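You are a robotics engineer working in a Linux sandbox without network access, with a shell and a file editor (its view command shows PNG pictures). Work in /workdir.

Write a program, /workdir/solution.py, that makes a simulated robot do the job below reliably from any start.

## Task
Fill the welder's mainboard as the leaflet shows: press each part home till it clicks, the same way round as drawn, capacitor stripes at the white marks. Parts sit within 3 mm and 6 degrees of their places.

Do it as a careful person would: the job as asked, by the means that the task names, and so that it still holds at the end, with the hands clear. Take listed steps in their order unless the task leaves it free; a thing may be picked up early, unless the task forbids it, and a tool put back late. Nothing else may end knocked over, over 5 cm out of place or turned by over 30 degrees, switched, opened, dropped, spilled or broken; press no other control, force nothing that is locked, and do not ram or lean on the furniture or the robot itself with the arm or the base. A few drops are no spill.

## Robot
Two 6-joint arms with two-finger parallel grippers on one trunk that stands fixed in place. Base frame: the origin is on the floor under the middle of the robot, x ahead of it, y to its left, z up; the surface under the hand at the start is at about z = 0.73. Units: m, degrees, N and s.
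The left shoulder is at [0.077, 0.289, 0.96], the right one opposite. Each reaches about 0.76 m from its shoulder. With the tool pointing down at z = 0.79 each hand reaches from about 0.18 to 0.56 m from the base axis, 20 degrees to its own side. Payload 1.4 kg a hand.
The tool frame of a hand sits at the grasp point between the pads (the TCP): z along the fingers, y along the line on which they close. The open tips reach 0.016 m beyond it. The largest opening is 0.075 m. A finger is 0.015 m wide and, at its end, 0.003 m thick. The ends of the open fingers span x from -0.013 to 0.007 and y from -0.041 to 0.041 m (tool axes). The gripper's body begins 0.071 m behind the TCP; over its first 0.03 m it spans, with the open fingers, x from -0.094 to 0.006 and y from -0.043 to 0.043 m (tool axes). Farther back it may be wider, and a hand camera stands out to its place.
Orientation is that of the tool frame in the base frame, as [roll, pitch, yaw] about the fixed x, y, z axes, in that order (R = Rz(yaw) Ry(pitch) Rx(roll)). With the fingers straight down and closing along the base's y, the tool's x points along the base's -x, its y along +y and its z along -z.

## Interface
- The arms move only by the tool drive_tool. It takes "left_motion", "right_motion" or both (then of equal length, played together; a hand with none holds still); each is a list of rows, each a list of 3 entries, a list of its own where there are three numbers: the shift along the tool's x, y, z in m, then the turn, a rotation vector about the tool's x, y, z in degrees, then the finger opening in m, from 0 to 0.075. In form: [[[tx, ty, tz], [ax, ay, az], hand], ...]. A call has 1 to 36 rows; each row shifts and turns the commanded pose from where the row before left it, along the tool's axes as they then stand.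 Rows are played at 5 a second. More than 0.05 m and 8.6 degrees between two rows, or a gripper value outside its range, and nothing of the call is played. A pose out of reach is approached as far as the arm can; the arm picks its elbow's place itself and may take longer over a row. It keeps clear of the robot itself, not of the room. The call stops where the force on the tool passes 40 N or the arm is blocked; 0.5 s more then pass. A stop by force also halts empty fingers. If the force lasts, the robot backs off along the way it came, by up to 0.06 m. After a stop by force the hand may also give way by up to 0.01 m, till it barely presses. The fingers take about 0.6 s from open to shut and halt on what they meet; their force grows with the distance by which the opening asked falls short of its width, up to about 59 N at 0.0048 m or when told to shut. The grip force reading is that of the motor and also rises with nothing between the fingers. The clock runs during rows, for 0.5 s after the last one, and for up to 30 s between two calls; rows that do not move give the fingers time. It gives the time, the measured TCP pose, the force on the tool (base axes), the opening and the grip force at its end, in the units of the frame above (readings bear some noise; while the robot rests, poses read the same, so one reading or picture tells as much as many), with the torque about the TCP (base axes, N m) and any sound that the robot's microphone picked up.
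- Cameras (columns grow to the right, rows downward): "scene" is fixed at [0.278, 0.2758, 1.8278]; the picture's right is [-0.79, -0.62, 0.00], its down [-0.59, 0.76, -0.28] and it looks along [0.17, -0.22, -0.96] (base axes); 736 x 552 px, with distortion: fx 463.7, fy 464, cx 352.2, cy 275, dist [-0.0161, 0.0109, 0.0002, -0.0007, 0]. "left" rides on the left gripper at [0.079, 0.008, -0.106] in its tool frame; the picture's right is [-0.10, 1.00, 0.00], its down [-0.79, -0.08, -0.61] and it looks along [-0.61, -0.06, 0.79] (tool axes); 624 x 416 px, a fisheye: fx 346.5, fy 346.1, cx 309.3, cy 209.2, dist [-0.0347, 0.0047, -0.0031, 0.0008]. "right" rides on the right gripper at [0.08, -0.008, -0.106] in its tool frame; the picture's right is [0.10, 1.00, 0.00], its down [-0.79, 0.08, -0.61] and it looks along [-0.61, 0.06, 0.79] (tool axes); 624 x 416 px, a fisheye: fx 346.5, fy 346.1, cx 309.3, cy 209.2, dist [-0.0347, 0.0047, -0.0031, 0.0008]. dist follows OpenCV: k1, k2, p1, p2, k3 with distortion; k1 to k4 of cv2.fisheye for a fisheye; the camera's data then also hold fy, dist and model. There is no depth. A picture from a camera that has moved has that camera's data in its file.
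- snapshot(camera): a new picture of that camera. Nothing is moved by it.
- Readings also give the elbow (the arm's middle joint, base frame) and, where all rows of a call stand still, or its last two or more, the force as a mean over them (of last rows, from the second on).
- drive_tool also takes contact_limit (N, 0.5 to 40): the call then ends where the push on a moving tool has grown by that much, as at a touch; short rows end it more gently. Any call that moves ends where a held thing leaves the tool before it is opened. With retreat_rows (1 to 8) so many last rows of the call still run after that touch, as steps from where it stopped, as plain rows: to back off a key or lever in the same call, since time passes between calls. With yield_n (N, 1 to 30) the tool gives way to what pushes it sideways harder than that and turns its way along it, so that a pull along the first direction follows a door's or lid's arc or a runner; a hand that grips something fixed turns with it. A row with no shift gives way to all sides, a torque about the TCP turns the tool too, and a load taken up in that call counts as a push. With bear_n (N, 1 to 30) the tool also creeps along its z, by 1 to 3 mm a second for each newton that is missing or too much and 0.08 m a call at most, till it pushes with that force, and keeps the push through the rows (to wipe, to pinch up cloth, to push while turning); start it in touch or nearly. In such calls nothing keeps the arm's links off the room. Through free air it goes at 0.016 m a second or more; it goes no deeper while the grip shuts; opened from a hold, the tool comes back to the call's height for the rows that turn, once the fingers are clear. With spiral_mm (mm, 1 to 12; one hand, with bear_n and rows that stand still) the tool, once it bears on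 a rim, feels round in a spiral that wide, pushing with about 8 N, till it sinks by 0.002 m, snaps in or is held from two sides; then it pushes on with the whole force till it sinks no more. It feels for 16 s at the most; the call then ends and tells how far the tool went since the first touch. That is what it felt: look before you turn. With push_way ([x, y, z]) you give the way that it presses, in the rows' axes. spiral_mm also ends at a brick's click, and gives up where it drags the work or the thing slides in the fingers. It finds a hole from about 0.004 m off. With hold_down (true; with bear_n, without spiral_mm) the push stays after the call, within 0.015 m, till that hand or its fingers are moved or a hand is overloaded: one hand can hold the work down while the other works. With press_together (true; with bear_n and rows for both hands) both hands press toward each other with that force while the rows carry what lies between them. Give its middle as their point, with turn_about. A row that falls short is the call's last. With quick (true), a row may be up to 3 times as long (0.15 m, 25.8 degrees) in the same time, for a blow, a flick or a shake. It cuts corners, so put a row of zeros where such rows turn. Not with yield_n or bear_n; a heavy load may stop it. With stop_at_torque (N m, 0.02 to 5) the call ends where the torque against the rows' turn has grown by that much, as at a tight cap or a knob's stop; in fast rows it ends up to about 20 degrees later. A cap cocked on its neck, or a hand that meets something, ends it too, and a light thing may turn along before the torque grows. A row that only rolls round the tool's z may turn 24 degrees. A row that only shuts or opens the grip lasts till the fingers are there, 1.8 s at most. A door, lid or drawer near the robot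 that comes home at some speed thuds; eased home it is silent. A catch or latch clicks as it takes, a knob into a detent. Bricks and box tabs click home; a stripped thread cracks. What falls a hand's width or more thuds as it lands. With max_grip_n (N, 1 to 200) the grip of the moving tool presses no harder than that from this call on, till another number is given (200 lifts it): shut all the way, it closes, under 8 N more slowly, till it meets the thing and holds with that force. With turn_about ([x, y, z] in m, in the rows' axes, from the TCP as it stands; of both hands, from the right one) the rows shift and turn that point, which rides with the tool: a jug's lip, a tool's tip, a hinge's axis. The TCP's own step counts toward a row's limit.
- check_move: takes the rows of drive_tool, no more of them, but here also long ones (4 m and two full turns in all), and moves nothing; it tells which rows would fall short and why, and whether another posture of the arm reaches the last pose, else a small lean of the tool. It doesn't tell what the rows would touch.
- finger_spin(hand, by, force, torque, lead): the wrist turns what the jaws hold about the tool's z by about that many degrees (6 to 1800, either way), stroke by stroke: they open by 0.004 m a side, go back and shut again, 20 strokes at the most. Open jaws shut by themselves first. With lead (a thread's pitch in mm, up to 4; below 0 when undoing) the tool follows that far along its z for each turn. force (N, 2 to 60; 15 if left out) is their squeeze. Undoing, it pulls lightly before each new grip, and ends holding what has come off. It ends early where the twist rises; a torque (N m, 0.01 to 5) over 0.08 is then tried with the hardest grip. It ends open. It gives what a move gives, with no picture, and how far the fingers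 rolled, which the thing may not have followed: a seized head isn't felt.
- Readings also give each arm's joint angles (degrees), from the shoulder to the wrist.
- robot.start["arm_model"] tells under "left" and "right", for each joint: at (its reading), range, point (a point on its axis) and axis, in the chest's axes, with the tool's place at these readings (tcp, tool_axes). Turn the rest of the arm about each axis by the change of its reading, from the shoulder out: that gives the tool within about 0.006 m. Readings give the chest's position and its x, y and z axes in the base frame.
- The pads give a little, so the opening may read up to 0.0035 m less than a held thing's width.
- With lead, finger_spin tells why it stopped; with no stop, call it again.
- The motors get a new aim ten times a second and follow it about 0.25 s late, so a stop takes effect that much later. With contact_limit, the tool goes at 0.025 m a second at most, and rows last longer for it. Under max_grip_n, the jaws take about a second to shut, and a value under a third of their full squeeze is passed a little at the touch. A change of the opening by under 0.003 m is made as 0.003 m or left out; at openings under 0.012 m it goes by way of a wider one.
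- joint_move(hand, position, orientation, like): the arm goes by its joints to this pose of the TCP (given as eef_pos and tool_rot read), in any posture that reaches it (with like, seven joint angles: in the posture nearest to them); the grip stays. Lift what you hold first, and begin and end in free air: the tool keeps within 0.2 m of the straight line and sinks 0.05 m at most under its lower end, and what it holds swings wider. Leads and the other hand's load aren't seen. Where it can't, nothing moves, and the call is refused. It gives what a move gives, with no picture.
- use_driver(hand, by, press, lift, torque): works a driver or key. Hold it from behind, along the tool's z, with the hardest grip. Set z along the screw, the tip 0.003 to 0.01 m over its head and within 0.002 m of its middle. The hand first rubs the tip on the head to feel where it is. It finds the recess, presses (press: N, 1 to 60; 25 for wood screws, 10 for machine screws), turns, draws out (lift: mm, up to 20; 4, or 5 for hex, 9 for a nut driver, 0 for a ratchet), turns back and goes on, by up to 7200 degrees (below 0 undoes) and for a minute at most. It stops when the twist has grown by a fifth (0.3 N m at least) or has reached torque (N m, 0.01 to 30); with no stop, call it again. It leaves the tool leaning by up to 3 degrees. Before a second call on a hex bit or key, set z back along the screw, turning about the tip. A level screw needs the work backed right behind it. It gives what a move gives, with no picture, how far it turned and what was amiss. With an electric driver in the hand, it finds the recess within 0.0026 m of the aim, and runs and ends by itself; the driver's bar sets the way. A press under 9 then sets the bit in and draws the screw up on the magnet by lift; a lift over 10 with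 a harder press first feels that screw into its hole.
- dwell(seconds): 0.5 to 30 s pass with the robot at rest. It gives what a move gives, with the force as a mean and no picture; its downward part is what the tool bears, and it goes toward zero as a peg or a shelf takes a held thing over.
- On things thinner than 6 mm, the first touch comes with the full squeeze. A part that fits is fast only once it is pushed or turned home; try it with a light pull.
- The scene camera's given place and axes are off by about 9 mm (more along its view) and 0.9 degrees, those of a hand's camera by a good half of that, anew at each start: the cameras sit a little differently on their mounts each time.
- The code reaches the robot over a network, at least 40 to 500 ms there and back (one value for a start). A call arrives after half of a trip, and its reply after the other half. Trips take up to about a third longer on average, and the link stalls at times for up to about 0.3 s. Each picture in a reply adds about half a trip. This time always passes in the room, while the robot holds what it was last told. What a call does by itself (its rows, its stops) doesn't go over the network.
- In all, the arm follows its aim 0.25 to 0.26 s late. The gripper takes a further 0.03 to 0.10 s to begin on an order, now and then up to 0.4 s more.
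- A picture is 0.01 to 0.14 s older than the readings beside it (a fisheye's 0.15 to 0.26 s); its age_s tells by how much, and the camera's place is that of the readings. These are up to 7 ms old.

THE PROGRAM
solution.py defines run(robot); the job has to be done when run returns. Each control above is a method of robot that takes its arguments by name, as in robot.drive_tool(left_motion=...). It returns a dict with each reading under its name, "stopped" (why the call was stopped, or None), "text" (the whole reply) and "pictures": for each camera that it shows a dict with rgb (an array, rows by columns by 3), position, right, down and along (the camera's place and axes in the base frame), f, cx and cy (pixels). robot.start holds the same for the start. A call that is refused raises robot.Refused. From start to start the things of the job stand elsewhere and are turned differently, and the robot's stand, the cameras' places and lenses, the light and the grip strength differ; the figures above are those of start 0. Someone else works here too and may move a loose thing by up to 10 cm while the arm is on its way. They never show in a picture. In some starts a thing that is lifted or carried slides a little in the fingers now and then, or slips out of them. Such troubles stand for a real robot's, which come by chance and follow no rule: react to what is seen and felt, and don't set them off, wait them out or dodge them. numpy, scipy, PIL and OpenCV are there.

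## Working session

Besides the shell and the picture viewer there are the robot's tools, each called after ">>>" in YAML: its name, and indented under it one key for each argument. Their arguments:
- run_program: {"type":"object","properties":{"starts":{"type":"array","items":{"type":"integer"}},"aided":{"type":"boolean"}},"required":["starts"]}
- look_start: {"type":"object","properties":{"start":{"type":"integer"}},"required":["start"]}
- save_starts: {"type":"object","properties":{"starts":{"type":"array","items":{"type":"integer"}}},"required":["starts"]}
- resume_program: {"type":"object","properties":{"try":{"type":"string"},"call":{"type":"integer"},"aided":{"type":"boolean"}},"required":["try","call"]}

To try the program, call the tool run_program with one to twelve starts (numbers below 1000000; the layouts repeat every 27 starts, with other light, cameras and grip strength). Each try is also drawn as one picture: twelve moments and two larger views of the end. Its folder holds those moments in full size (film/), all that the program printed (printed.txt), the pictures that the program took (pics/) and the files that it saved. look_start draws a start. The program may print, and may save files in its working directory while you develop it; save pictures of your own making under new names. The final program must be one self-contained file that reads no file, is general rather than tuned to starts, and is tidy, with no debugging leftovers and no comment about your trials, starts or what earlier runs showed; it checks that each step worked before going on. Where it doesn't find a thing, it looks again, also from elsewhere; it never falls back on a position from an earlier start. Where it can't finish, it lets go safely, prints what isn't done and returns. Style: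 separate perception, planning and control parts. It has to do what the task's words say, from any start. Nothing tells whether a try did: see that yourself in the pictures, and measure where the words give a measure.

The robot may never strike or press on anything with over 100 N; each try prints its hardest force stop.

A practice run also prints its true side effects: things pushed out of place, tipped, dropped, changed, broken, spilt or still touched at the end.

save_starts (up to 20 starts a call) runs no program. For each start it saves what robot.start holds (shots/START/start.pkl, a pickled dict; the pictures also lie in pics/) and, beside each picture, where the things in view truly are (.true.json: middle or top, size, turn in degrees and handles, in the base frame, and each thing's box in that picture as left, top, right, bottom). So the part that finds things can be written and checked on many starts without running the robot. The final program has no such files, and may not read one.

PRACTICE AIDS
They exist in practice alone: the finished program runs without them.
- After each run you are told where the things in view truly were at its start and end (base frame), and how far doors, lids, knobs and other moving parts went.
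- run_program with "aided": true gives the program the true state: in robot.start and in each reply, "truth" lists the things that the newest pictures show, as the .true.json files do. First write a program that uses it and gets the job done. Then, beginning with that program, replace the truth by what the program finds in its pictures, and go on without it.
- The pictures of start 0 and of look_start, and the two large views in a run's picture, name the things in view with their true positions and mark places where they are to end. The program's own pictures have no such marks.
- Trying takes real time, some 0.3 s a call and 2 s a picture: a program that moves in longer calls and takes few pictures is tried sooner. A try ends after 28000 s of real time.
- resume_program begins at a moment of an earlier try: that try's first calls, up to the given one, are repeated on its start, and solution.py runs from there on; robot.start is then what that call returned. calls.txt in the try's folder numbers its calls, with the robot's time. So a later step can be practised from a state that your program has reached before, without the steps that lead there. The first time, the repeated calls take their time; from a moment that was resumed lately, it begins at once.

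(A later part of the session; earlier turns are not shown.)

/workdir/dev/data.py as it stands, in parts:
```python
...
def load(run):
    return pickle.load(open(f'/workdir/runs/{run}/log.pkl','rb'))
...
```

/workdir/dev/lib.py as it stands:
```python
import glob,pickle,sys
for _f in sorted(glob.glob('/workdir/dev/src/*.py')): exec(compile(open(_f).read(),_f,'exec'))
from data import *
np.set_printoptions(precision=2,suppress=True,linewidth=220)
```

```bash
cd /workdir/dev; cat src/f_control.py src/g_job.py exp4.py log.py keys.py mk.sh
```

```text
# ----------------------------------------------------------------- Control

STIFFNESS = np.array([80.0, 80, 80, 10, 10, 10])
# How far a command must lead its link to drag it backward and forward.
FRICTION = np.radians([[-0.58, -2.25, -0.9, -1.3, -1.22, -0.94], [0.56, 1.75, 0.8, 1.15, 1.17, 0.94]])
# Play between motor and link, and the lead at which it is taken up.
PLAY = np.radians([[0.19, 0.08, 0, 0, 0.12, 0.09], [0.15, 1.6, 1, 1, 1, 0.85]])
# How far a joint strays from where a short move should leave it.
SCATTER = np.radians([0.1, 0.08, 0.2, 0.08, 0.07, 0.1])
SHOULDER = 1
SMALLEST_MOVE = np.radians([0.04, 0.04, 0.08, 0.06, 0.06, 0.1])


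class Arm:
    """One arm, moved joint by joint with its friction made up for."""

    def __init__(self, robot, hand, calibration):
        self.robot, self.hand, self.calibration = robot, hand, calibration
        self.chain = calibration.chains[hand]
        self.friction = FRICTION.copy()
        self.jaw = WIDEST
        self.correction = np.eye(4)
        self.command = self.chain.read(robot.start, hand)
        self.aim = self.chain.forward(self.command)
        self.take(robot.start)

    def take(self, reply):
        self.reply = reply
        self.joints = self.chain.read(reply, self.hand)
        self.links = self.joints - PLAY[0] * np.clip((self.command - self.joints) / PLAY[1], -1, 1)
        self.opening = reply[self.hand + "_opening"]

    def tool(self, links=None):
        return self.correction @ self.calibration.tool(self.hand, self.links if links is None else links)[0]

    def jacobian(self, links, point):
        """How a point that rides with the tool moves and turns, in the base axes."""
        frame, jacobian = self.calibration.tool(self.hand, links)
        return adjoint(pose(-frame[:3, :3] @ point)) @ jacobian

    def reach(self, goal, links=None):
        return self.calibration.reach(self.hand, inverse(self.correction) @ goal,
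                                      self.links if links is None else links)

    def jump(self, joints):
        """Let the arm find its own way to these joints; the command is then known exactly."""
        frame = self.chain.forward(joints)
        position = frame[:3, 3].round(4)
        angles = Rotation.from_matrix(frame[:3, :3]).as_euler("xyz", degrees=True).round(1)
        like = np.insert(np.degrees(joints), 2, 0)
        self.robot.joint_move(hand=self.hand, position=position.tolist(), orientation=angles.tolist(),
                              like=like.round(1).tolist())
        self.aim = pose(position, Rotation.from_euler("xyz", angles, degrees=True).as_matrix())
        self.command = joints
        self.take(self.robot.dwell(seconds=0.6))

    def rows_to(self, command):
        """Rows that take the commanded pose to these joints, rounded as the robot rounds them."""
        goal, rows = self.chain.forward(command), []
        step = step_between(self.aim, goal)
        count = int(max(np.linalg.norm(step[:3]) / 0.047, np.linalg.norm(step[3:]) / (8 * DEG))) + 1
        for left in range(count, 0, -1):
            step = step_between(self.aim, goal) / left
            shift, angles = step[:3].round(4), np.degrees(step[3:]).round(2)
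            self.aim = self.aim @ pose(shift, turn(np.radians(angles)))
            rows.append([shift.tolist(), angles.tolist(), round(float(self.jaw), 4)])
        self.command = command
        return rows

    def play(self, commands):
        """Send joint commands, five a second; False if the robot cut them short."""
        rows = [entry for command in commands for entry in self.rows_to(command)]
        self.heard = ""
        for first in range(0, len(rows), 36):
            self.take(self.robot.drive_tool(**{self.hand + "_motion": rows[first:first + 36]}))
            self.heard += self.reply["text"]
            if self.reply["stopped"] or "out of reach" in self.reply["text"]:
                self.jump(self.joints)
                return False
        return True

    def lead(self, sides):
        return np.where(sides > 0, self.friction[1], self.friction[0])

    def slack(self, share=0.6):
        """A command under which no joint slips."""
        middle = self.friction.mean(axis=0)
        return self.links + middle + share * (np.clip(self.command - self.links, *self.friction) - middle)

    def follow(self, path, learn=True):
        """Take the links along a path of joint angles."""
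        commands, resting = [], self.slack()
        held, sides, run = self.links, np.zeros(6), np.zeros(6)
        for links in path:
            move = links - held
            moving = (np.abs(move) > SMALLEST_MOVE) | (move * sides > 0)
            turning = moving & (move * sides <= 0)
            sides = np.where(moving, np.sign(move), sides)
            if turning.any() and not commands:
                commands.append(np.where(turning, held + 0.85 * self.lead(sides), resting))
            run = np.where(turning, 0, run) + moving * np.abs(move)
            held = np.where(moving, links, held)
            commands.append(np.where(sides == 0, resting, held + self.lead(sides)))
        done = self.play(commands + commands[-1:])
        if done and learn:
            miss = np.clip(held - self.links, -0.6 * DEG, 0.6 * DEG) * (run > 0.5 * DEG)
            self.friction += 0.4 * miss * [sides < 0, sides > 0]
            self.friction = np.clip(self.friction, FRICTION - 0.9 * DEG, FRICTION + 0.9 * DEG)
        return done

    def glide(self, *legs):
        """Move the tool in straight lines; a leg is a goal pose and a step length."""
        path, links, start = [], self.links, self.tool()
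        for goal, pace in legs:
            step = step_between(start, goal)
            count = int(max(np.linalg.norm(step[:3]), 0.3 * np.linalg.norm(step[3:])) / pace) + 2
            for share in np.arange(1, count + 1) / count:
                links = self.reach(blend(start, goal, 0.4 * share + 0.3 * (1 - np.cos(np.pi * share))), links)[0]
                path.append(links)
            start = goal
        return self.follow(path)

    def landing(self, links, grip, goal):
        """How a held part would miss its goal if the shoulder lowered it, and how the joints change that."""
        jacobian = self.jacobian(links, grip[:3, 3])
        onto_level = np.eye(6)
        onto_level[:2, 2] = -jacobian[:2, SHOULDER] / jacobian[2, SHOULDER]
        return onto_level @ pose_error(self.tool(links) @ grip, goal), onto_level @ jacobian

    def nudge(self, grip, goal, height, leeway):
        """Bring a held part closer to this height over its goal with the fewest joints; False if it is there."""
        error, jacobian = self.landing(self.links, grip, goal)
        error[2] += height
        error, jacobian = error / leeway, jacobian / leeway[:, None]
        if np.abs(error).max() < 1:
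            return False
        options = []
        for count in range(1, 7):
            for chosen in map(list, itertools.combinations(range(6), count)):
                move = np.zeros(6)
                move[chosen] = np.linalg.lstsq(jacobian[:, chosen], error, rcond=None)[0]
                risk = ((jacobian[:, chosen] * SCATTER[chosen]) ** 2).sum()
                options.append((((jacobian @ move - error) ** 2).sum() + risk, move))
        move = min(options, key=lambda option: option[0])[1]
        self.follow([self.links + move * share for share in (0.5, 1)])
        return True

    def lower(self, point, depth):
        """Lower a point that rides with the tool, by the shoulder alone."""
        move = np.eye(6)[SHOULDER] * -depth / self.jacobian(self.links, point)[2, SHOULDER]
        self.follow([self.links + move * share for share in np.linspace(0, 1, 6)[1:]], learn=False)

    def push(self, point, force, shift=(0, 0, 0), rows=4):
        """Press with a point that rides with the tool, as if from this far off."""
        jacobian = self.jacobian(self.links, point)
        move = np.linalg.solve(jacobian, np.r_[shift, 0, 0, 0])
        torque = jacobian[:3].T @ force
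        way = np.linalg.solve(jacobian, np.r_[force / np.linalg.norm(force) * MM, 0, 0, 0]) / (0.05 * DEG)
        middle, band = self.friction.mean(axis=0), np.ptp(self.friction, axis=0) / 2
        command = self.links + move + middle + band * np.clip(way, -1, 1) + torque / STIFFNESS
        return self.ramp(command, rows)

    def ramp(self, command, rows):
        return self.play(list(np.linspace(self.command, command, rows + 1)[1:]) + [command])

    def relax(self):
        """Take all push off the tool without moving it."""
        return self.ramp(self.links + self.friction.mean(axis=0), 3)

    def set_jaw(self, opening):
        self.jaw = min(opening, WIDEST)
        return self.play([self.slack(0.85)] * 2)


class Eye:
    """A hand's camera."""

    def __init__(self, robot, arm):
        self.robot, self.arm, self.gripper = robot, arm, Gripper(arm.hand)
        data = robot.start["pictures"][arm.hand]
        self.lens = Lens(data)
        camera = pose(data["position"], np.array([data["right"], data["down"], data["along"]]).T)
        self.mount = inverse(pose(camera[:3, 3], turn(turn_vector(camera[:3, :3])))) @ read_pose(robot.start, arm.hand)
        self.mount_prior = carried(spread((2.8, 2.8, 5.5), 0.4), self.mount)
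        self.settle_mount(self.view(data))

    def view(self, data):
        return View(self.lens, data["rgb"], self.arm.tool(), self.mount, self.gripper.pieces(self.arm.opening))

    def look(self):
        return self.view(self.robot.snapshot(camera=self.arm.hand)["pictures"][self.arm.hand])

    def settle_mount(self, view):
        fit = view.find_mount(self.mount, self.mount_prior)
        if fit.likeness > 0.55:
            self.mount, self.mount_prior = fit.frame, self.mount_prior + 0.1 * fit.information
        return fit


# --------------------------------------------------------------------- Job

TRAVEL, APPROACH, CREEP = 35 * MM, 12 * MM, 4 * MM
# Tool poses on the left side, as x, y, z, yaw and tilt.
PARKED = (0.32, 0.46, 0.96, 0, 0)
BOARD_VIEWS = ((0.36, 0.2, 0.96, -22, 14), (0.5, 0.1, 0.92, 0, 15))
TABLE_VIEWS = ((0.5, 0.3, 0.94, 0, 8), (0.49, 0.47, 0.94, 0, 8), (0.33, 0.46, 0.95, 0, 0), (0.34, 0.27, 0.95, 0, 0))
LEEWAY = np.array([0.25 * MM, 0.25 * MM, 1.2 * MM, 1.0 * DEG, 1.0 * DEG, 0.4 * DEG])


def station(hand, view):
    x, y, z, yaw, tilt = view
    return tool_pose((x, SIDES[hand] * y, z), SIDES[hand] * yaw * DEG, tilt * DEG)


def mmdeg(error):
    return (error * np.repeat([1 / MM, 1 / DEG], 3)).round(2)


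class Job:
    def __init__(self, robot):
        self.calibration = Calibration({hand: Chain(robot.start, hand) for hand in SIDES})
        self.arms = {hand: Arm(robot, hand, self.calibration) for hand in SIDES}
        self.eyes = {hand: Eye(robot, arm) for hand, arm in self.arms.items()}
        self.scene = Scene()
        self.planner = Planner(self.calibration, self.scene)

    def begin(self, hands=SIDES):
        for hand, arm in self.arms.items():
            arm.jump(arm.reach(station(hand, PARKED))[0])
        for hand in hands:
            self.survey(hand)
            self.park(hand)

    def park(self, hand):
        arm = self.arms[hand]
        arm.correction = np.eye(4)
        tool = arm.tool()
        arm.glide((shifted(tool, UP * max(0.9 - tool[2, 3], 0)), TRAVEL), (station(hand, PARKED), TRAVEL))

    def survey(self, hand):
        arm, eye, scene = self.arms[hand], self.eyes[hand], self.scene
        arm.jaw = 0
        for spot in BOARD_VIEWS + TABLE_VIEWS:
            arm.glide((station(hand, spot), TRAVEL))
            view = eye.look()
            if spot == BOARD_VIEWS[0]:
                eye.settle_mount(view)
                view.hold(arm.tool(), eye.mount)
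                if scene.board is None:
                    scene.board = view.guess_board()
            fit = self.sight_board(hand, view, rough=True)
            if spot in TABLE_VIEWS:
                search = Search(view, scene)
                search.update()
                search.discover(standing_poses(KINDS, scene.table()), search.on_mat)
        print(hand, "missing", {kind.name: scene.missing(kind) for kind in KINDS if scene.missing(kind)})

    def sight_board(self, hand, view, rough=False, extra=()):
        """Fit the board in a view, and learn the arm's errors from it."""
        arm, scene = self.arms[hand], self.scene
        fit = view.fit_board(scene, rough, extra)
        if fit.likeness > 0.6 and self.calibration.sight(hand, arm.links, inverse(view.mount) @ fit.frame, fit.information):
            scene.move_board(self.calibration.board)
            view.hold(arm.tool(), view.mount)
        return fit

    def pick(self, plan):
        arm, eye, scene, item, grasp = self.arms[plan.hand], self.eyes[plan.hand], self.scene, plan.item, plan.grasp
        arm.correction = np.eye(4)
        high = scene.board[2, 3] + CARRY_HEIGHT
        tool, pick = arm.tool(), item.frame @ grasp.tool
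        arm.jaw = WIDEST
        above = shifted(pick, UP * (high + 16 * MM - pick[2, 3]))
        look = shifted(pick, UP * (max(scene.table() + item.kind.size[2] + 35 * MM, pick[2, 3] + LOOK_HEIGHT) - pick[2, 3]))
        arm.glide((shifted(tool, UP * max(above[2, 3] - tool[2, 3], 0)), APPROACH), (above, TRAVEL), (look, APPROACH))
        view = eye.look()
        before = item.frame
        search = Search(view, scene)
        if item not in search.update():
            print("  not there")
            search.discover(standing_poses(KINDS, scene.table()), search.on_mat)
            return None
        print("  look", mmdeg(pose_error(before, item.frame)), round(item.likeness, 2), "z", round((item.frame[2, 3] - scene.table()) / MM, 1))
        item.frame = upright(item.frame[:3, 3], yaw_of(item.frame))
        pick = item.frame @ grasp.tool
        arm.jaw = min(grasp.width + 2 * plan.pick_gap, WIDEST)
        arm.glide((shifted(pick, UP * (arm.tool()[2, 3] - pick[2, 3] - 10 * MM)), APPROACH), (pick, 8 * MM))
        view = eye.look()
        fit = view.fit_item(item, view.scenery(scene, item), spread(2, (1, 1, 2)), scales=(4, 2.5, 1.5, 1))
        print("  down", mmdeg(pose_error(arm.tool(), pick)), mmdeg(pose_error(item.frame, fit.frame)), round(fit.likeness, 2))
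        note("down", kind=KINDS.index(item.kind), frame=fit.frame)
        grip = inverse(arm.tool()) @ fit.frame
        arm.set_jaw(0)
        print("  shut", round(arm.opening / MM, 1), arm.reply[plan.hand + "_finger_force"])
        scene.loose.remove(item)
        return grip

    def observe(self, hand, kind, grip, loose=False):
        """Find the held part and the board in a new picture; the arm's pose is corrected to match."""
        arm, eye, scene = self.arms[hand], self.eyes[hand], self.scene
        view = eye.look()
        held = Body([(kind.shape, HERE)], view.mount @ grip)
        board = view.fit_board(scene, extra=[held])
        arm.correction = np.eye(4)
        if board.likeness > 0.6:
            if loose and self.calibration.sight(hand, arm.links, inverse(view.mount) @ board.frame, board.information):
                scene.move_board(self.calibration.board)
            arm.correction = scene.board @ inverse(board.frame) @ view.mount @ inverse(arm.tool())
        view.hold(arm.tool(), view.mount)
        bodies = [held] + view.scenery(scene)
        fit = view.fit(bodies, 0, spread(2, 2), (4, 2.5, 1.5, 1, 1))
        new = inverse(view.mount) @ fit.frame
        note("observe", kind=KINDS.index(kind), part=fit.frame, board=board.frame, filled=[LEAFLET.index(p) for p in scene.filled])
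        print("  obs", round(board.likeness, 2), round(fit.likeness, 2), "dgrip", mmdeg(step_between(grip, new)))
        return new

    def insert(self, plan, place, grip):
        hand, kind = plan.hand, place.kind
        arm, scene = self.arms[hand], self.scene
        high = scene.board[2, 3] + CARRY_HEIGHT
        part = arm.tool() @ grip
        seat = scene.board @ place.seat
        rim_height = kind.rim - kind.home
        arm.glide((shifted(arm.tool(), UP * (high - part[2, 3])), APPROACH),
                  (shifted(seat, UP * (high - seat[2, 3])) @ inverse(grip), TRAVEL),
                  (shifted(seat, UP * (rim_height + 16 * MM)) @ inverse(grip), APPROACH))
        grip = self.observe(hand, kind, grip, True)
        seat = scene.board @ place.seat
        rim = shifted(seat, UP * rim_height)
        print("  hover", mmdeg(pose_error(seat, arm.tool() @ grip)))
        for attempt in range(5):
            arm.glide((shifted(rim, UP * 3 * MM + [1 * MM, 0, 0]) @ inverse(grip), CREEP))
            grip = self.observe(hand, kind, grip)
            trace = []
            for _ in range(6):
                trace.append(mmdeg(-arm.landing(arm.links, grip, rim)[0]).round(1))
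                if not arm.nudge(grip, rim, 2.5 * MM, LEEWAY):
                    break
            print("  aim", *[entry[:3] for entry in trace], mmdeg(-arm.landing(arm.links, grip, rim)[0]))
            arm.lower(grip[:3, 3], (arm.tool() @ grip)[2, 3] - rim[2, 3] + 3 * MM)
            print("  lowered", mmdeg(pose_error(rim, arm.tool() @ grip)), arm.reply[hand + "_force"])
            arm.push(grip[:3, 3], -4 * UP)
            print("  4N", mmdeg(pose_error(rim, arm.tool() @ grip)), arm.reply[hand + "_force"], "click" in arm.heard)
            grip = self.observe(hand, kind, grip)
            error = pose_error(rim, arm.tool() @ grip)
            print("  contact", mmdeg(error))
            if error[2] < -1.5 * MM or attempt >= 2:
                for force in (10, 17, 24, 31):
                    arm.push(grip[:3, 3], -force * UP)
                    print("  press", force, mmdeg(pose_error(seat, arm.tool() @ grip)), arm.reply[hand + "_force"], "click" in arm.heard, arm.reply["stopped"])
                    if "click" in arm.heard:
                        print(arm.reply["text"][-300:])
                        break
                clicked = "click" in arm.heard
                grip = self.observe(hand, kind, grip)
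                print("  pressed", mmdeg(pose_error(seat, arm.tool() @ grip)))
                if clicked or attempt == 4:
                    break
            arm.relax()
        arm.relax()
        print("  relaxed", mmdeg(pose_error(seat, arm.tool() @ grip)))
        arm.set_jaw(plan.grasp.width + 2 * plan.drop_gap)
        grip = self.observe(hand, kind, grip)
        print("  open", mmdeg(pose_error(seat, arm.tool() @ grip)))
        arm.glide((shifted(arm.tool(), UP * 50 * MM), 8 * MM))
        scene.filled.append(place)
        self.eyes[hand].look()
        note("seated", place=LEAFLET.index(place))

    def fill(self, places):
        last = None
        for place in places:
            for _ in range(3):
                plan = self.planner.plan([item for item in self.scene.loose if item.kind is place.kind], place)
                if plan is None:
                    print(place.label, "no plan")
                    break
                print(place.label, plan.hand, "tilt", round(plan.grasp.tilt / DEG))
                if last not in (None, plan.hand):
                    self.park(last)
                last = plan.hand
                grip = self.pick(plan)
                if grip is not None:
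                    self.insert(plan, place, grip)
                    break
        self.park(last)


def run(robot):
    np.set_printoptions(suppress=True,linewidth=200)
    job=Job(robot); v=int(round(abs(robot.start['left_eef_pos'][0])*1e4))
    key=tuple(round(x,3) for x in robot.start['left_eef_pos']); L={p.label:p for p in LEAFLET}
    S=KEYS.get(key,0); hands,labels=VARIANTS[S]
    job.begin(hands); job.fill([L[l] for l in labels])
VARIANTS={0:(['left'],['F1','F2','F1 F2']),1:(['left'],['D1','K2','C3']),3:(['right'],['X1','C6','Q2']),4:(['right'],['G1','L1','T1'])}


import pickle as _pk, time as _time, traceback as _tb
_LOG=[]; _N=[0]
def note(tag,**k): _LOG.append((tag,_N[0],k))
class _Rec:
    def __init__(s,robot): s.r=robot; s.start=robot.start; s.Refused=robot.Refused
    def __getattr__(s,name):
        def call(**k):
            rep=getattr(s.r,name)(**k); _N[0]+=1
            note('call',name=name,args=k,reply={a:({c:{x:y for x,y in p.items() if x!='rgb'} for c,p in b.items()} if a=='pictures' and b else b) for a,b in rep.items()})
            return rep
        return call
_view=Eye.view
def _v(s,data):
    v=_view(s,data); v.n=_N[0]; note('view',hand=s.arm.hand,tool=s.arm.tool(),mount=s.mount,opening=s.arm.opening,links=s.arm.links,joints=s.arm.joints,command=s.arm.command); return v
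Eye.view=_v
_run=run
def run(robot):
    t=_time.process_time()
    try: _run(_Rec(robot))
    finally:
        _pk.dump((robot.start,_LOG),open('log.pkl','wb')); print('cpu',round(_time.process_time()-t))
KEYS={(0.321, 0.096, 0.965): 0, (0.271, 0.448, 0.984): 1, (0.31, 0.117, 0.967): 2, (0.269, 0.455, 0.962): 3, (0.268, 0.46, 0.961): 4, (0.318, 0.098, 0.966): 5, (0.305, 0.135, 1.001): 6, (0.263, 0.459, 0.992): 7, (0.269, 0.458, 0.96): 8, (0.271, 0.448, 0.962): 9, (0.265, 0.452, 0.961): 10, (0.302, 0.143, 1.015): 11, (0.313, 0.104, 0.966): 12, (0.306, 0.132, 0.965): 13, (0.268, 0.455, 1.01): 14, (0.298, 0.152, 0.997): 15, (0.262, 0.458, 0.961): 16, (0.275, 0.448, 0.961): 17, (0.322, 0.085, 0.967): 18, (0.264, 0.055, 0.967): 19}
#!/bin/bash
# usage: mk.sh files...  -> solution.py
cd /workdir/dev; cat "$@" > ../solution.py; python3 -m py_compile ../solution.py
```

```bash
cd /workdir/dev; cat logs.py; cat > t1.py <<'E'
import pickle,sys,numpy as np,re
for s in (0,1,3,4):
    st,L=pickle.load(open(f'/workdir/runs/010_start{s}/log.pkl','rb'))
    print('==',s)
    prev=st
    for tag,n,k in L:
        if tag=='seated': print('   seated',k)
        if tag!='call': continue
        r=k['reply']
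        if 'left_eef_pos' not in r: continue
        hand='left' if s<2 else 'right'
        t=r['text']
        h=re.findall(r'heard[^\n]*',t)
        if h or r['stopped']:
            rows=k['args'].get(hand+'_motion',[])
            print(n,k['name'],len(rows),'rowlen',[round(np.linalg.norm(x[0])*1e3,1) for x in rows][:6],'dp',((np.array(r[hand+'_eef_pos'])-prev[hand+'_eef_pos'])*1e3).round(1),'F',r[hand+'_force'],h,(r['stopped'] or '')[:30])
        prev=r
E
python3 t1.py
```

```text
from lib import *
import os
def views(run):
    st,L=load(run); out=[]
    P=[p for p in sorted(glob.glob(f'/workdir/runs/{run}/pics/*.png'),key=lambda p:int(os.path.basename(p).split('_')[0])) if not os.path.basename(p).startswith('000')]
    calls={n:k for t,n,k in L if t=='call'}; shots=[n for n in calls if calls[n]['name']=='snapshot']
    P=P[len(P)-len(shots):]; files=dict(zip(shots,P))
    for t,n,k in L:
        if t=='view' and n in files: out.append(dict(k,n=n,run=run,file=files[n]))
    return st,L,out
def mkview(st,v,tool=None,mount=None,_c={}):
    h=v['hand']; key=(v['run'],h)
    if key not in _c: _c[key]=(Lens(st['pictures'][h]),Gripper(h))
    lens,g=_c[key]
    return View(lens,np.ascontiguousarray(cv2.imread(v['file'])[:,:,::-1]),v['tool'] if tool is None else tool,v['mount'] if mount is None else mount,g.pieces(v['opening']))
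def up(a): return np.clip(a,0,255).astype(np.uint8)[::-1,::-1,::-1]
== 0
63 drive_tool 5 rowlen [np.float64(6.1), np.float64(6.1), np.float64(6.0), np.float64(6.0), np.float64(0.0)] dp [ 3.3 -0.2  5.3] F [-0.2, -0.3, 4.9] [] stopped in row 5 (left hand): 
79 drive_tool 5 rowlen [np.float64(5.0), np.float64(5.0), np.float64(5.0), np.float64(5.0), np.float64(0.0)] dp [-0.2  0.3 -6.4] F [-2.6, 2.6, 11.8] ['heard: snap'] 
82 drive_tool 5 rowlen [np.float64(6.0), np.float64(6.0), np.float64(5.9), np.float64(6.0), np.float64(0.0)] dp [ 2.8 -0.6  4.9] F [-0.9, -0.6, 5.4] [] stopped in row 5 (left hand): 
101 drive_tool 5 rowlen [np.float64(6.1), np.float64(6.1), np.float64(6.1), np.float64(6.1), np.float64(0.0)] dp [ 2.8 -0.1  5.4] F [0.0, 0.1, 6.2] [] stopped in row 5 (left hand): 
   seated {'place': 0}
155 drive_tool 5 rowlen [np.float64(7.7), np.float64(7.6), np.float64(7.7), np.float64(7.6), np.float64(0.0)] dp [ 5.1 -1.8  7.7] F [-0.5, 0.2, 4.8] [] stopped in row 5 (left hand): 
174 drive_tool 5 rowlen [np.float64(8.2), np.float64(8.2), np.float64(8.2), np.float64(8.1), np.float64(0.0)] dp [ 7.6 -2.7  9.7] F [-1.3, 0.6, 5.1] [] stopped in row 5 (left hand): 
193 drive_tool 5 rowlen [np.float64(8.3), np.float64(8.3), np.float64(8.2), np.float64(8.2), np.float64(0.0)] dp [ 8.2 -1.1 10.2] F [-2.5, 2.2, 5.3] [] stopped in row 5 (left hand): 
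   seated {'place': 2}
== 1
63 drive_tool 5 rowlen [np.float64(9.2), np.float64(9.1), np.float64(9.0), np.float64(9.1), np.float64(0.0)] dp [ 5.4 -2.9  7.8] F [-0.7, 0.0, 3.3] [] stopped in row 4 (left hand): 
82 drive_tool 5 rowlen [np.float64(9.5), np.float64(9.3), np.float64(9.4), np.float64(9.3), np.float64(0.0)] dp [ 5.2 -2.8  7.2] F [0.7, -0.7, 3.5] [] stopped in row 4 (left hand): 
101 drive_tool 5 rowlen [np.float64(9.3), np.float64(9.2), np.float64(9.2), np.float64(9.2), np.float64(0.0)] dp [ 5.2 -2.9  6.1] F [-0.5, -1.1, 3.7] [] stopped in row 4 (left hand): 
   seated {'place': 3}
150 drive_tool 5 rowlen [np.float64(9.4), np.float64(9.4), np.float64(9.3), np.float64(9.3), np.float64(0.0)] dp [ 7.  -2.9  9.3] F [-1.2, 0.6, 4.1] [] stopped in row 4 (left hand): 
166 drive_tool 5 rowlen [np.float64(9.6), np.float64(9.5), np.float64(9.4), np.float64(9.4), np.float64(0.0)] dp [ 6.7 -3.4  9.1] F [-1.5, 0.7, 3.8] [] stopped in row 4 (left hand): 
182 drive_tool 5 rowlen [np.float64(9.5), np.float64(9.5), np.float64(9.4), np.float64(9.4), np.float64(0.0)] dp [ 6.8 -3.6  9.7] F [-1.7, 0.5, 4.7] [] stopped in row 4 (left hand): 
   seated {'place': 4}
210 drive_tool 5 rowlen [np.float64(14.7), np.float64(14.5), np.float64(14.4), np.float64(14.3), np.float64(0.0)] dp [ 1.3 -1.3 -1. ] F [-0.5, -0.6, 1.5] ['heard: snap'] stopped in row 5 (left hand): 
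213 drive_tool 9 rowlen [np.float64(27.0), np.float64(26.9), np.float64(26.2), np.float64(26.1), np.float64(25.5), np.float64(25.5)] dp [-0.6  0.5 -1.4] F [-3.2, 2.8, 3.8] [] stopped in row 9 (left hand): 
216 drive_tool 9 rowlen [np.float64(34.2), np.float64(34.3), np.float64(33.0), np.float64(33.1), np.float64(31.8), np.float64(31.8)] dp [-2.   1.  -2.6] F [-0.2, 0.5, 2.3] [] stopped in row 9 (left hand): 
234 drive_tool 5 rowlen [np.float64(13.1), np.float64(12.9), np.float64(12.8), np.float64(12.7), np.float64(0.0)] dp [ 3.4 -2.6  5. ] F [-4.5, 3.4, 1.9] [] stopped in row 5 (left hand): 
237 drive_tool 9 rowlen [np.float64(30.6), np.float64(30.7), np.float64(29.6), np.float64(29.7), np.float64(28.7), np.float64(28.7)] dp [-1.6  1.  -2.7] F [-3.7, 1.4, 2.5] [] stopped in row 9 (left hand): 
254 drive_tool 5 rowlen [np.float64(13.7), np.float64(13.7), np.float64(13.5), np.float64(13.5), np.float64(0.0)] dp [ 1.  -0.3  1.8] F [1.0, -0.7, 2.5] [] stopped in row 5 (left hand): 
257 drive_tool 8 rowlen [np.float64(25.1), np.float64(25.0), np.float64(24.5), np.float64(24.5), np.float64(23.9), np.float64(23.8)] dp [-0.7  0.1 -1.1] F [-1.4, 0.2, 3.8] [] stopped in row 8 (left hand): 
260 drive_tool 9 rowlen [np.float64(32.0), np.float64(32.0), np.float64(30.9), np.float64(31.0), np.float64(29.9), np.float64(29.8)] dp [-0.8  0.8 -1.4] F [-3.9, 2.3, 1.9] [] stopped in row 9 (left hand): 
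278 drive_tool 5 rowlen [np.float64(13.3), np.float64(13.2), np.float64(13.0), np.float64(13.0), np.float64(0.0)] dp [ 2.9 -1.6  3.7] F [-0.1, -0.2, 2.8] [] stopped in row 5 (left hand): 
281 drive_tool 9 rowlen [np.float64(31.4), np.float64(31.4), np.float64(30.3), np.float64(30.4), np.float64(29.3), np.float64(29.2)] dp [-0.9  0.7 -1.2] F [-5.7, 2.4, 3.0] [] stopped in row 9 (left hand): 
299 drive_tool 5 rowlen [np.float64(13.3), np.float64(13.1), np.float64(13.1), np.float64(12.9), np.float64(0.0)] dp [ 2.9 -2.3  3.8] F [0.8, 0.9, 5.5] [] stopped in row 5 (left hand): 
302 drive_tool 9 rowlen [np.float64(31.3), np.float64(31.2), np.float64(30.3), np.float64(30.1), np.float64(29.2), np.float64(29.2)] dp [-1.2  1.7 -2.4] F [-3.4, 1.5, 2.2] [] stopped in row 9 (left hand): 
   seated {'place': 17}
== 3
63 drive_tool 5 rowlen [np.float64(8.5), np.float64(8.5), np.float64(8.5), np.float64(8.4), np.float64(0.0)] dp [5.9 4.3 7.6] F [-1.3, 0.8, 3.3] [] stopped in row 3 (right hand):
82 drive_tool 5 rowlen [np.float64(8.6), np.float64(8.6), np.float64(8.6), np.float64(8.5), np.float64(0.0)] dp [6.1 4.1 7.5] F [0.3, 0.9, 3.6] [] stopped in row 3 (right hand):
101 drive_tool 5 rowlen [np.float64(9.0), np.float64(9.0), np.float64(8.9), np.float64(8.8), np.float64(0.0)] dp [6.5 3.9 7.7] F [0.3, 0.9, 4.3] [] stopped in row 3 (right hand):
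   seated {'place': 6}
154 drive_tool 5 rowlen [np.float64(8.4), np.float64(8.4), np.float64(8.3), np.float64(8.3), np.float64(0.0)] dp [1.2 1.4 2.5] F [4.7, 3.3, 4.0] [] stopped in row 5 (right hand):
157 drive_tool 5 rowlen [np.float64(41.7), np.float64(41.2), np.float64(40.7), np.float64(40.3), np.float64(0.0)] dp [-0.6 -0.2 -0.9] F [4.1, 3.8, 4.3] [] stopped in row 5 (right hand):
175 drive_tool 5 rowlen [np.float64(9.1), np.float64(8.9), np.float64(8.9), np.float64(8.9), np.float64(0.0)] dp [1.8 1.3 2. ] F [0.9, 1.2, 5.3] [] stopped in row 5 (right hand):
178 drive_tool 5 rowlen [np.float64(44.6), np.float64(43.9), np.float64(42.9), np.float64(42.0), np.float64(0.0)] dp [-0.6 -0.4 -1.1] F [0.0, -0.4, 4.3] [] stopped in row 5 (right hand):
197 drive_tool 5 rowlen [np.float64(9.3), np.float64(9.3), np.float64(9.2), np.float64(9.3), np.float64(0.0)] dp [5.7 4.5 8.6] F [-0.8, -0.5, 4.0] [] stopped in row 3 (right hand):
   seated {'place': 9}
225 drive_tool 5 rowlen [np.float64(10.7), np.float64(10.7), np.float64(10.6), np.float64(10.5), np.float64(0.0)] dp [-1.3  0.2 -2.2] F [-4.4, 0.1, 21.2] ['heard: snap'] 
226 drive_tool 5 rowlen [np.float64(9.8), np.float64(9.5), np.float64(9.6), np.float64(9.6), np.float64(0.0)] dp [1.9 1.7 2.1] F [1.7, 2.0, 5.4] [] stopped in row 5 (right hand):
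229 drive_tool 5 rowlen [np.float64(46.9), np.float64(46.0), np.float64(44.9), np.float64(44.0), np.float64(0.0)] dp [-0.9 -0.9 -1.1] F [0.8, 0.9, 3.0] [] stopped in row 5 (right hand):
248 drive_tool 5 rowlen [np.float64(9.9), np.float64(9.9), np.float64(9.9), np.float64(9.8), np.float64(0.0)] dp [6.2 3.9 9.1] F [1.7, 1.9, 3.5] [] stopped in row 3 (right hand):
267 drive_tool 5 rowlen [np.float64(9.9), np.float64(9.9), np.float64(9.9), np.float64(9.8), np.float64(0.0)] dp [5.9 3.7 8.7] F [3.3, 2.8, 4.2] [] stopped in row 3 (right hand):
286 drive_tool 5 rowlen [np.float64(10.0), np.float64(10.0), np.float64(10.0), np.float64(9.9), np.float64(0.0)] dp [6.6 3.3 8.8] F [2.2, 2.9, 2.6] [] stopped in row 3 (right hand):
304 drive_tool 5 rowlen [np.float64(9.5), np.float64(9.4), np.float64(9.4), np.float64(9.3), np.float64(0.0)] dp [2.  1.5 1.9] F [1.9, 0.9, 4.1] [] stopped in row 5 (right hand):
307 drive_tool 6 rowlen [np.float64(23.7), np.float64(23.7), np.float64(46.3), np.float64(45.3), np.float64(44.3), np.float64(0.0)] dp [-0.9 -0.8 -1.2] F [3.0, 1.4, 2.6] [] stopped in row 6 (right hand):
   seated {'place': 11}
== 4
36 drive_tool 5 rowlen [np.float64(8.0), np.float64(8.0), np.float64(8.0), np.float64(8.0), np.float64(0.0)] dp [-0.1 -0.9 -2.2] F [2.1, -0.2, 14.6] ['heard: snap'] 
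39 drive_tool 5 rowlen [np.float64(8.8), np.float64(8.8), np.float64(8.8), np.float64(8.8), np.float64(0.0)] dp [4.5 2.7 6.9] F [-0.7, 0.5, 4.0] [] stopped in row 4 (right hand):
58 drive_tool 5 rowlen [np.float64(8.8), np.float64(8.8), np.float64(8.7), np.float64(8.8), np.float64(0.0)] dp [4.4 2.6 6.7] F [-0.3, 0.6, 3.7] [] stopped in row 4 (right hand):
77 drive_tool 5 rowlen [np.float64(8.6), np.float64(8.6), np.float64(8.6), np.float64(8.5), np.float64(0.0)] dp [3.8 2.4 5.3] F [0.6, -0.2, 3.8] [] stopped in row 4 (right hand):
85 drive_tool 4 rowlen [np.float64(8.4), np.float64(7.2), np.float64(2.4), np.float64(0.0)] dp [ 4.1 -1.2 10.4] F [8.7, 4.1, -2.0] ['heard: pop'] 
96 drive_tool 5 rowlen [np.float64(9.9), np.float64(9.9), np.float64(9.8), np.float64(9.7), np.float64(0.0)] dp [7.1 3.2 9.7] F [-1.1, -0.2, 3.3] [] stopped in row 4 (right hand):
112 drive_tool 5 rowlen [np.float64(9.5), np.float64(9.4), np.float64(9.4), np.float64(9.4), np.float64(0.0)] dp [-0.6 -0.4 -2.2] F [-3.0, -0.5, 14.3] ['heard: snap'] 
115 drive_tool 5 rowlen [np.float64(9.8), np.float64(9.8), np.float64(9.7), np.float64(9.7), np.float64(0.0)] dp [6.3 3.3 8.6] F [0.1, 0.5, 3.3] [] stopped in row 4 (right hand):
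   seated {'place': 12}
168 drive_tool 5 rowlen [np.float64(12.6), np.float64(12.4), np.float64(12.3), np.float64(12.3), np.float64(0.0)] dp [3.4 0.7 3.6] F [0.3, 0.4, 1.9] [] stopped in row 5 (right hand):
171 drive_tool 9 rowlen [np.float64(31.1), np.float64(31.0), np.float64(30.1), np.float64(30.0), np.float64(29.0), np.float64(29.0)] dp [-1.6 -1.5 -3.3] F [-2.8, -0.3, 1.7] [] stopped in row 9 (right hand):
186 drive_tool 5 rowlen [np.float64(12.5), np.float64(12.3), np.float64(12.3), np.float64(12.1), np.float64(0.0)] dp [2.9 1.3 3.5] F [-1.2, -1.0, 3.1] [] stopped in row 5 (right hand):
189 drive_tool 9 rowlen [np.float64(30.4), np.float64(30.6), np.float64(29.5), np.float64(29.4), np.float64(28.5), np.float64(28.5)] dp [-1.  -0.8 -2.1] F [-6.4, -4.7, 1.4] [] stopped in row 9 (right hand):
207 drive_tool 5 rowlen [np.float64(12.6), np.float64(12.7), np.float64(12.5), np.float64(12.3), np.float64(0.0)] dp [4.6 1.  5.6] F [-2.3, -1.5, 3.2] [] stopped in row 5 (right hand):
210 drive_tool 9 rowlen [np.float64(30.8), np.float64(30.8), np.float64(29.8), np.float64(29.7), np.float64(28.7), np.float64(28.8)] dp [-0.9 -0.2 -1.2] F [-3.9, -2.3, 2.5] [] stopped in row 9 (right hand):
   seated {'place': 15}
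```

```bash
cd /workdir/dev; cat lib.py; sed -n 1,60p sv3.py; cat ../shots/0/pics/000_scene.true.json | head -c 900; echo; cat ../runs/010_start1/printed.txt | head -70
```

```text
import glob,pickle,sys
for _f in sorted(glob.glob('/workdir/dev/src/*.py')): exec(compile(open(_f).read(),_f,'exec'))
from data import *
np.set_printoptions(precision=2,suppress=True,linewidth=220)
from logs import *
import json,time
D=pickle.load(open('sv.pkl','rb'))
NM={'bus capacitor':CAPACITOR,'auxiliary transformer':TRANSFORMER,'mains choke':CHOKE,'plug-in relay':RELAY,'diode bridge':BRIDGE,'clip-on heat sink':HEAT_SINK,'gate driver card':CARD,'board fuse':FUSE,'fuse cover':COVER,'snubber capacitor':SNUBBER}
def truth(s):
    out={}
    for c in('scene','left','right'):
        t=json.load(open(glob.glob(f'/workdir/shots/{s}/pics/*{c}.true.json')[0]))
        for o in (t if isinstance(t,list) else t['things']):
            if o['name'] in NM: out[tuple(o['centre'])]=(NM[o['name']],np.array(o['centre']),o['yaw'])
    return list(out.values())
def overlay(w,items,sc):
    o=up(w.image).copy()
    v=Rendering(w.lens,[w.part(i) for i in items],w.whole,w.up,1); P=v.owners[v.patch][::-1,::-1]
    e=np.zeros(P.shape,bool); e[1:]|=P[1:]!=P[:-1]; e[:,1:]|=P[:,1:]!=P[:,:-1]; o[e]=(255,0,255)
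    for i in items:
        p=w.lens.size-w.pixel(i.centre()); cv2.putText(o,f'{i.kind.name[:5]} {i.merit:.0f} {getattr(i,"likeness",0):.2f}',(int(p[0]-35),int(p[1]-20)),0,.4,(0,0,255),1,cv2.LINE_AA)
    return o
if __name__=='__main__':
  s=int(sys.argv[1]); st=load(f'009_start{s}')[0]; _,_,V,cal=D[s]; T=truth(s); ims=[]
  sc=Scene(); sc.board=cal['board'].copy(); sc.board[2,3]=.762
  for k,v in enumerate(V):
    if k%6<2: continue
    w=mkview(st,v,sc.board@inverse(v['seen'])@v['mount']); t=time.time()
    S=Search(w,sc,[]); it=S.items(standing_poses(KINDS,sc.table())); print(k,round(time.time()-t,1),'s')
    for i in it:
        m=min(T,key=lambda x:np.linalg.norm(x[1]-i.centre()))
        print('  ',i.kind.name.ljust(18),round(float(i.merit)),round(float(i.likeness),2),m[0].name.ljust(14),(i.centre()-m[1])*1e3,round(yaw_of(i.frame)/DEG-m[2]))
    ims.append(overlay(w,it,sc))
  montage(ims,3)
{"time_s": 0.0, "things": [{"name": "bus capacitor", "centre": [0.546, 0.264, 0.755], "size": [0.035, 0.035, 0.05], "yaw": -77.0, "tilt": 0, "foot_top_z": [0.73, 0.78], "box": [250, 320, 269, 338]}, {"name": "bus capacitor", "centre": [0.67, 0.212, 0.755], "size": [0.035, 0.035, 0.05], "yaw": -53.0, "tilt": 0, "foot_top_z": [0.73, 0.78], "box": [224, 270, 244, 289]}, {"name": "bus capacitor", "centre": [0.564, 0.36, 0.755], "size": [0.035, 0.035, 0.05], "yaw": -100.0, "tilt": 0, "foot_top_z": [0.73, 0.78], "box": [215, 347, 236, 365]}, {"name": "bus capacitor", "centre": [0.558, 0.471, 0.755], "size": [0.035, 0.035, 0.05], "yaw": -115.0, "tilt": 0, "foot_top_z": [0.73, 0.78], "box": [183, 389, 206, 406]}, {"name": "auxiliary transformer", "centre": [0.532, -0.234, 0.751], "size": [0.044, 0.036, 0.043], "yaw": -78.0, "tilt": 0, "foot_top_z": [0.73, 0.773], "box": [382, 168, 401, 193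]}, {"
left missing {'four-way terminal': 1, 'two-way terminal': 1, 'snubber': 2, 'heat sink': 2, 'gate card': 2, 'choke': 1, 'transformer': 1}
D1 left tilt 20
  look [ 3.54 -1.05  1.15 -0.27  0.11 -0.36] 0.92 z -1.7
  down [-0.27 -0.86  0.46 -0.08 -0.15  0.04] [ 0.05  0.48  0.39 -0.26  0.96 -0.25] 0.9
  shut 33.3 50.9
  obs 0.79 0.78 dgrip [-0.51 -3.02  2.43  0.94  0.88 -1.12]
  hover [-1.98  0.38 27.54  0.87 -1.14 -0.84]
  obs 0.8 0.84 dgrip [-0.17  1.82 -2.23 -2.09 -0.1   0.48]
  aim [1.6 0.3 4.5] [0.7 0.  4.8] [ 0.2 -0.6  4.5] [0.  0.7 4.4] [0.4 0.  3.7] [-0.2 -0.5  3.6] [ 0.47  0.68  3.58 -0.02  1.9  -0.11]
  lowered [ 1.22  0.5   2.52 -0.    2.04 -0.1 ] [-2.5, 0.3, 1.5]
  4N [-0.34  1.73 -1.58  0.29  2.43 -0.11] [4.8, -2.5, 6.5] False
  obs 0.77 0.86 dgrip [-0.05  0.22  0.01  0.35  0.29  0.58]
  contact [ 1.01  0.85 -1.05  0.38  1.95  0.57]
  obs 0.77 0.86 dgrip [ 0.05  0.05 -0.04 -0.07  0.32  0.36]
  aim [-0.1  1.5 -0.8] [-1.  -0.2 -0.7] [ 1.   0.8 -0.1] [ 0.7  0.8 -0.3] [-0.5 -1.8 -0.1] [0.9 0.8 0.2] [-1.27  1.12  0.14  0.29  0.91 -0.08]
  lowered [-1.42  1.06  0.22  0.4   0.92 -0.1 ] [-3.2, 1.7, 2.0]
  4N [-2.65  0.57 -1.4   0.52  1.05 -0.22] [2.1, -1.8, 6.6] False
  obs 0.78 0.86 dgrip [-0.13 -0.87  0.44 -0.32  0.04  0.28]
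  contact [-2.88  0.8  -0.33  0.34  1.26  0.2 ]
  obs 0.78 0.88 dgrip [ 0.18  0.77 -0.45  0.1  -0.04 -0.41]
  aim [ 0.   0.7 -0.7] [ 0.7 -0.2 -0.4] [-1.7  0.5 -0. ] [0.2 1.7 0.3] [-0.5 -1.2  0.7] [ 0.1 -0.7  0.9] [-0.01 -0.16  1.31 -0.1   0.41 -0.22]
  lowered [-0.78 -1.04  0.02  0.13  0.59 -0.33] [-4.8, 1.6, 1.7]
  4N [-0.82  0.84 -1.22  0.21  0.74 -0.19] [2.6, -0.5, 7.3] False
  obs 0.77 0.87 dgrip [ 0.01  0.63 -0.32  0.23  0.07  0.05]
  contact [-0.05 -0.47 -1.01  0.04  0.37 -0.18]
  press 10 [-1.66 -2.18  3.12  0.2   0.42 -0.41] [3.5, -2.5, 14.0] False None
  press 17 [-3.53  0.2   0.36  0.48  0.84 -0.33] [3.0, -2.2, 20.5] False None
  press 24 [-6.44  1.68 -4.08  0.96  1.47 -0.43] [0.9, -0.1, 27.7] False None
  press 31 [ 0.06 -1.69  4.47 -0.04  0.06 -0.23] [2.7, -1.8, 0.3] False None
  obs 0.77 0.86 dgrip [ 0.32  0.79 -0.42  0.02 -0.72 -0.76]
  pressed [ 0.81 -0.73  3.6  -0.66  0.14 -0.94]
  obs 0.79 0.86 dgrip [-0.12 -1.14  0.52 -0.59 -0.02  0.03]
  aim [0.1 1.6 6.9] [ 0.4 -2.   6.4] [ 1.2 -0.2  6.3] [-0.1 -1.1  6. ] [-0.3 -0.6  5.8] [-0.1  0.3  3.6] [-0.15  0.38  3.6   0.18  0.59  0.03]
  lowered [ 0.59 -0.84  2.88  0.2   0.62 -0.02] [0.3, -1.2, 3.3]
  4N [-0.34  1.51 -1.69  0.45  1.04  0.12] [5.7, -4.1, 7.9] False
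  obs 0.77 0.85 dgrip [-0.21 -0.27  0.21  0.12  0.43  0.76]
  contact [ 0.25  1.94 -0.86  0.76  0.86  0.9 ]
  press 10 [-0.23  3.25  3.08  0.86  1.1   0.95] [0.2, -0.2, 13.2] False None
  press 17 [-1.19  3.88  1.96  1.02  1.26  0.88] [1.0, -1.1, 21.1] False None
  press 24 [-5.49  4.5  -3.7   1.35  2.    0.73] [0.3, -1.1, 26.1] False None
  press 31 [0.85 1.54 4.73 0.4  0.64 0.9 ] [-0.4, -0.4, 0.2] False None
  obs 0.77 0.87 dgrip [-0.05  0.1  -0.01 -0.12  0.26  0.36]
  pressed [0.44 1.92 4.08 0.72 0.83 1.23]
  obs 0.77 0.82 dgrip [-0.   -0.51  0.26 -0.16 -0.11 -0.07]
  aim [-0.7  1.5  0.6] [-0.9  0.1 -0.4] [1.6 0.3 3.2] [-0.8 -1.5  3. ] [0.6 1.9 3.1] [-0.3 -0.6  3. ] [-0.37 -0.49  3.56 -0.54  0.19  0.07]
  lowered [ 0.29 -0.03  1.96 -0.36  0.38  0.18] [-1.4, 0.4, 2.6]
  4N [-1.06  0.24 -0.99 -0.16  0.65  0.05] [1.6, -0.9, 7.9] False
  obs 0.77 0.86 dgrip [ 0.24  1.24 -0.58  0.54 -0.29 -0.48]
  contact [ 0.66 -0.64 -0.95 -0.71  0.01 -0.4 ]
  press 10 [ 0.5   0.85  2.95 -0.63  0.02 -0.32] [1.2, -1.4, 15.6] False None
  press 17 [-2.12  0.68  0.92 -0.35  0.25 -0.51] [0.8, -0.8, 21.3] False None
  press 24 [-5.07  2.   -2.41  0.01  0.71 -0.53] [4.7, -2.6, 27.6] False None
  press 31 [ 1.26 -0.69  4.68 -0.99 -0.7  -0.38] [3.1, -2.2, 1.4] False None
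  obs 0.77 0.86 dgrip [ 0.08  0.14 -0.09 -0.08 -0.08 -0.36]
  pressed [ 0.87 -0.74  4.11 -0.96 -0.52 -0.76]
  relaxed [ 1.16 -0.66  4.09 -1.07 -0.51 -0.69]
  obs 0.76 0.88 dgrip [ -0.47  -0.52  -1.18 -10.22   0.7    0.5 ]
  open [ 0.37 -0.26  2.97  0.02  9.68 -0.35]
K2 left tilt 20
  look [ 2.57 -1.97 -1.01  0.47  0.78 -1.3 ] 0.87 z 0.3
  down [-0.92  0.47 -0.71  0.01  0.3  -0.05] [ 0.5  -1.01 -0.04  0.32 -0.46 -1.3 ] 0.84
  shut 29.1 50.7
  obs 0.7 0.91 dgrip [-0.47 -2.86  1.26 -4.83 -0.12  0.83]
  hover [-5.61 -2.25 22.71 -0.18  4.92  0.56]
  obs 0.73 0.9 dgrip [ 0.04 -0.55  0.2  -0.9   0.05 -0.19]
  aim [-0.7  1.9  3.5] [-0.6  1.4  2. ] [-0.9 -0.4  1.8] [ 0.2 -0.8  1.9] [-0.9  0.8  1.8] [ 1.4 -1.8  2.6] [-0.55  2.29  2.29 -0.17  1.23  0.22]
  lowered [-0.73  0.04  1.36 -0.04  1.26  0.06] [-3.7, 1.5, 3.1]
  4N [-0.81  1.42  0.51 -0.08  1.43  0.07] [-3.8, 1.3, 8.2] False
  obs 0.72 0.89 dgrip [-0.01 -0.13  0.02 -0.09  0.02  0.2 ]
  contact [-0.26  0.66  1.34 -0.29  1.27  0.36]
```

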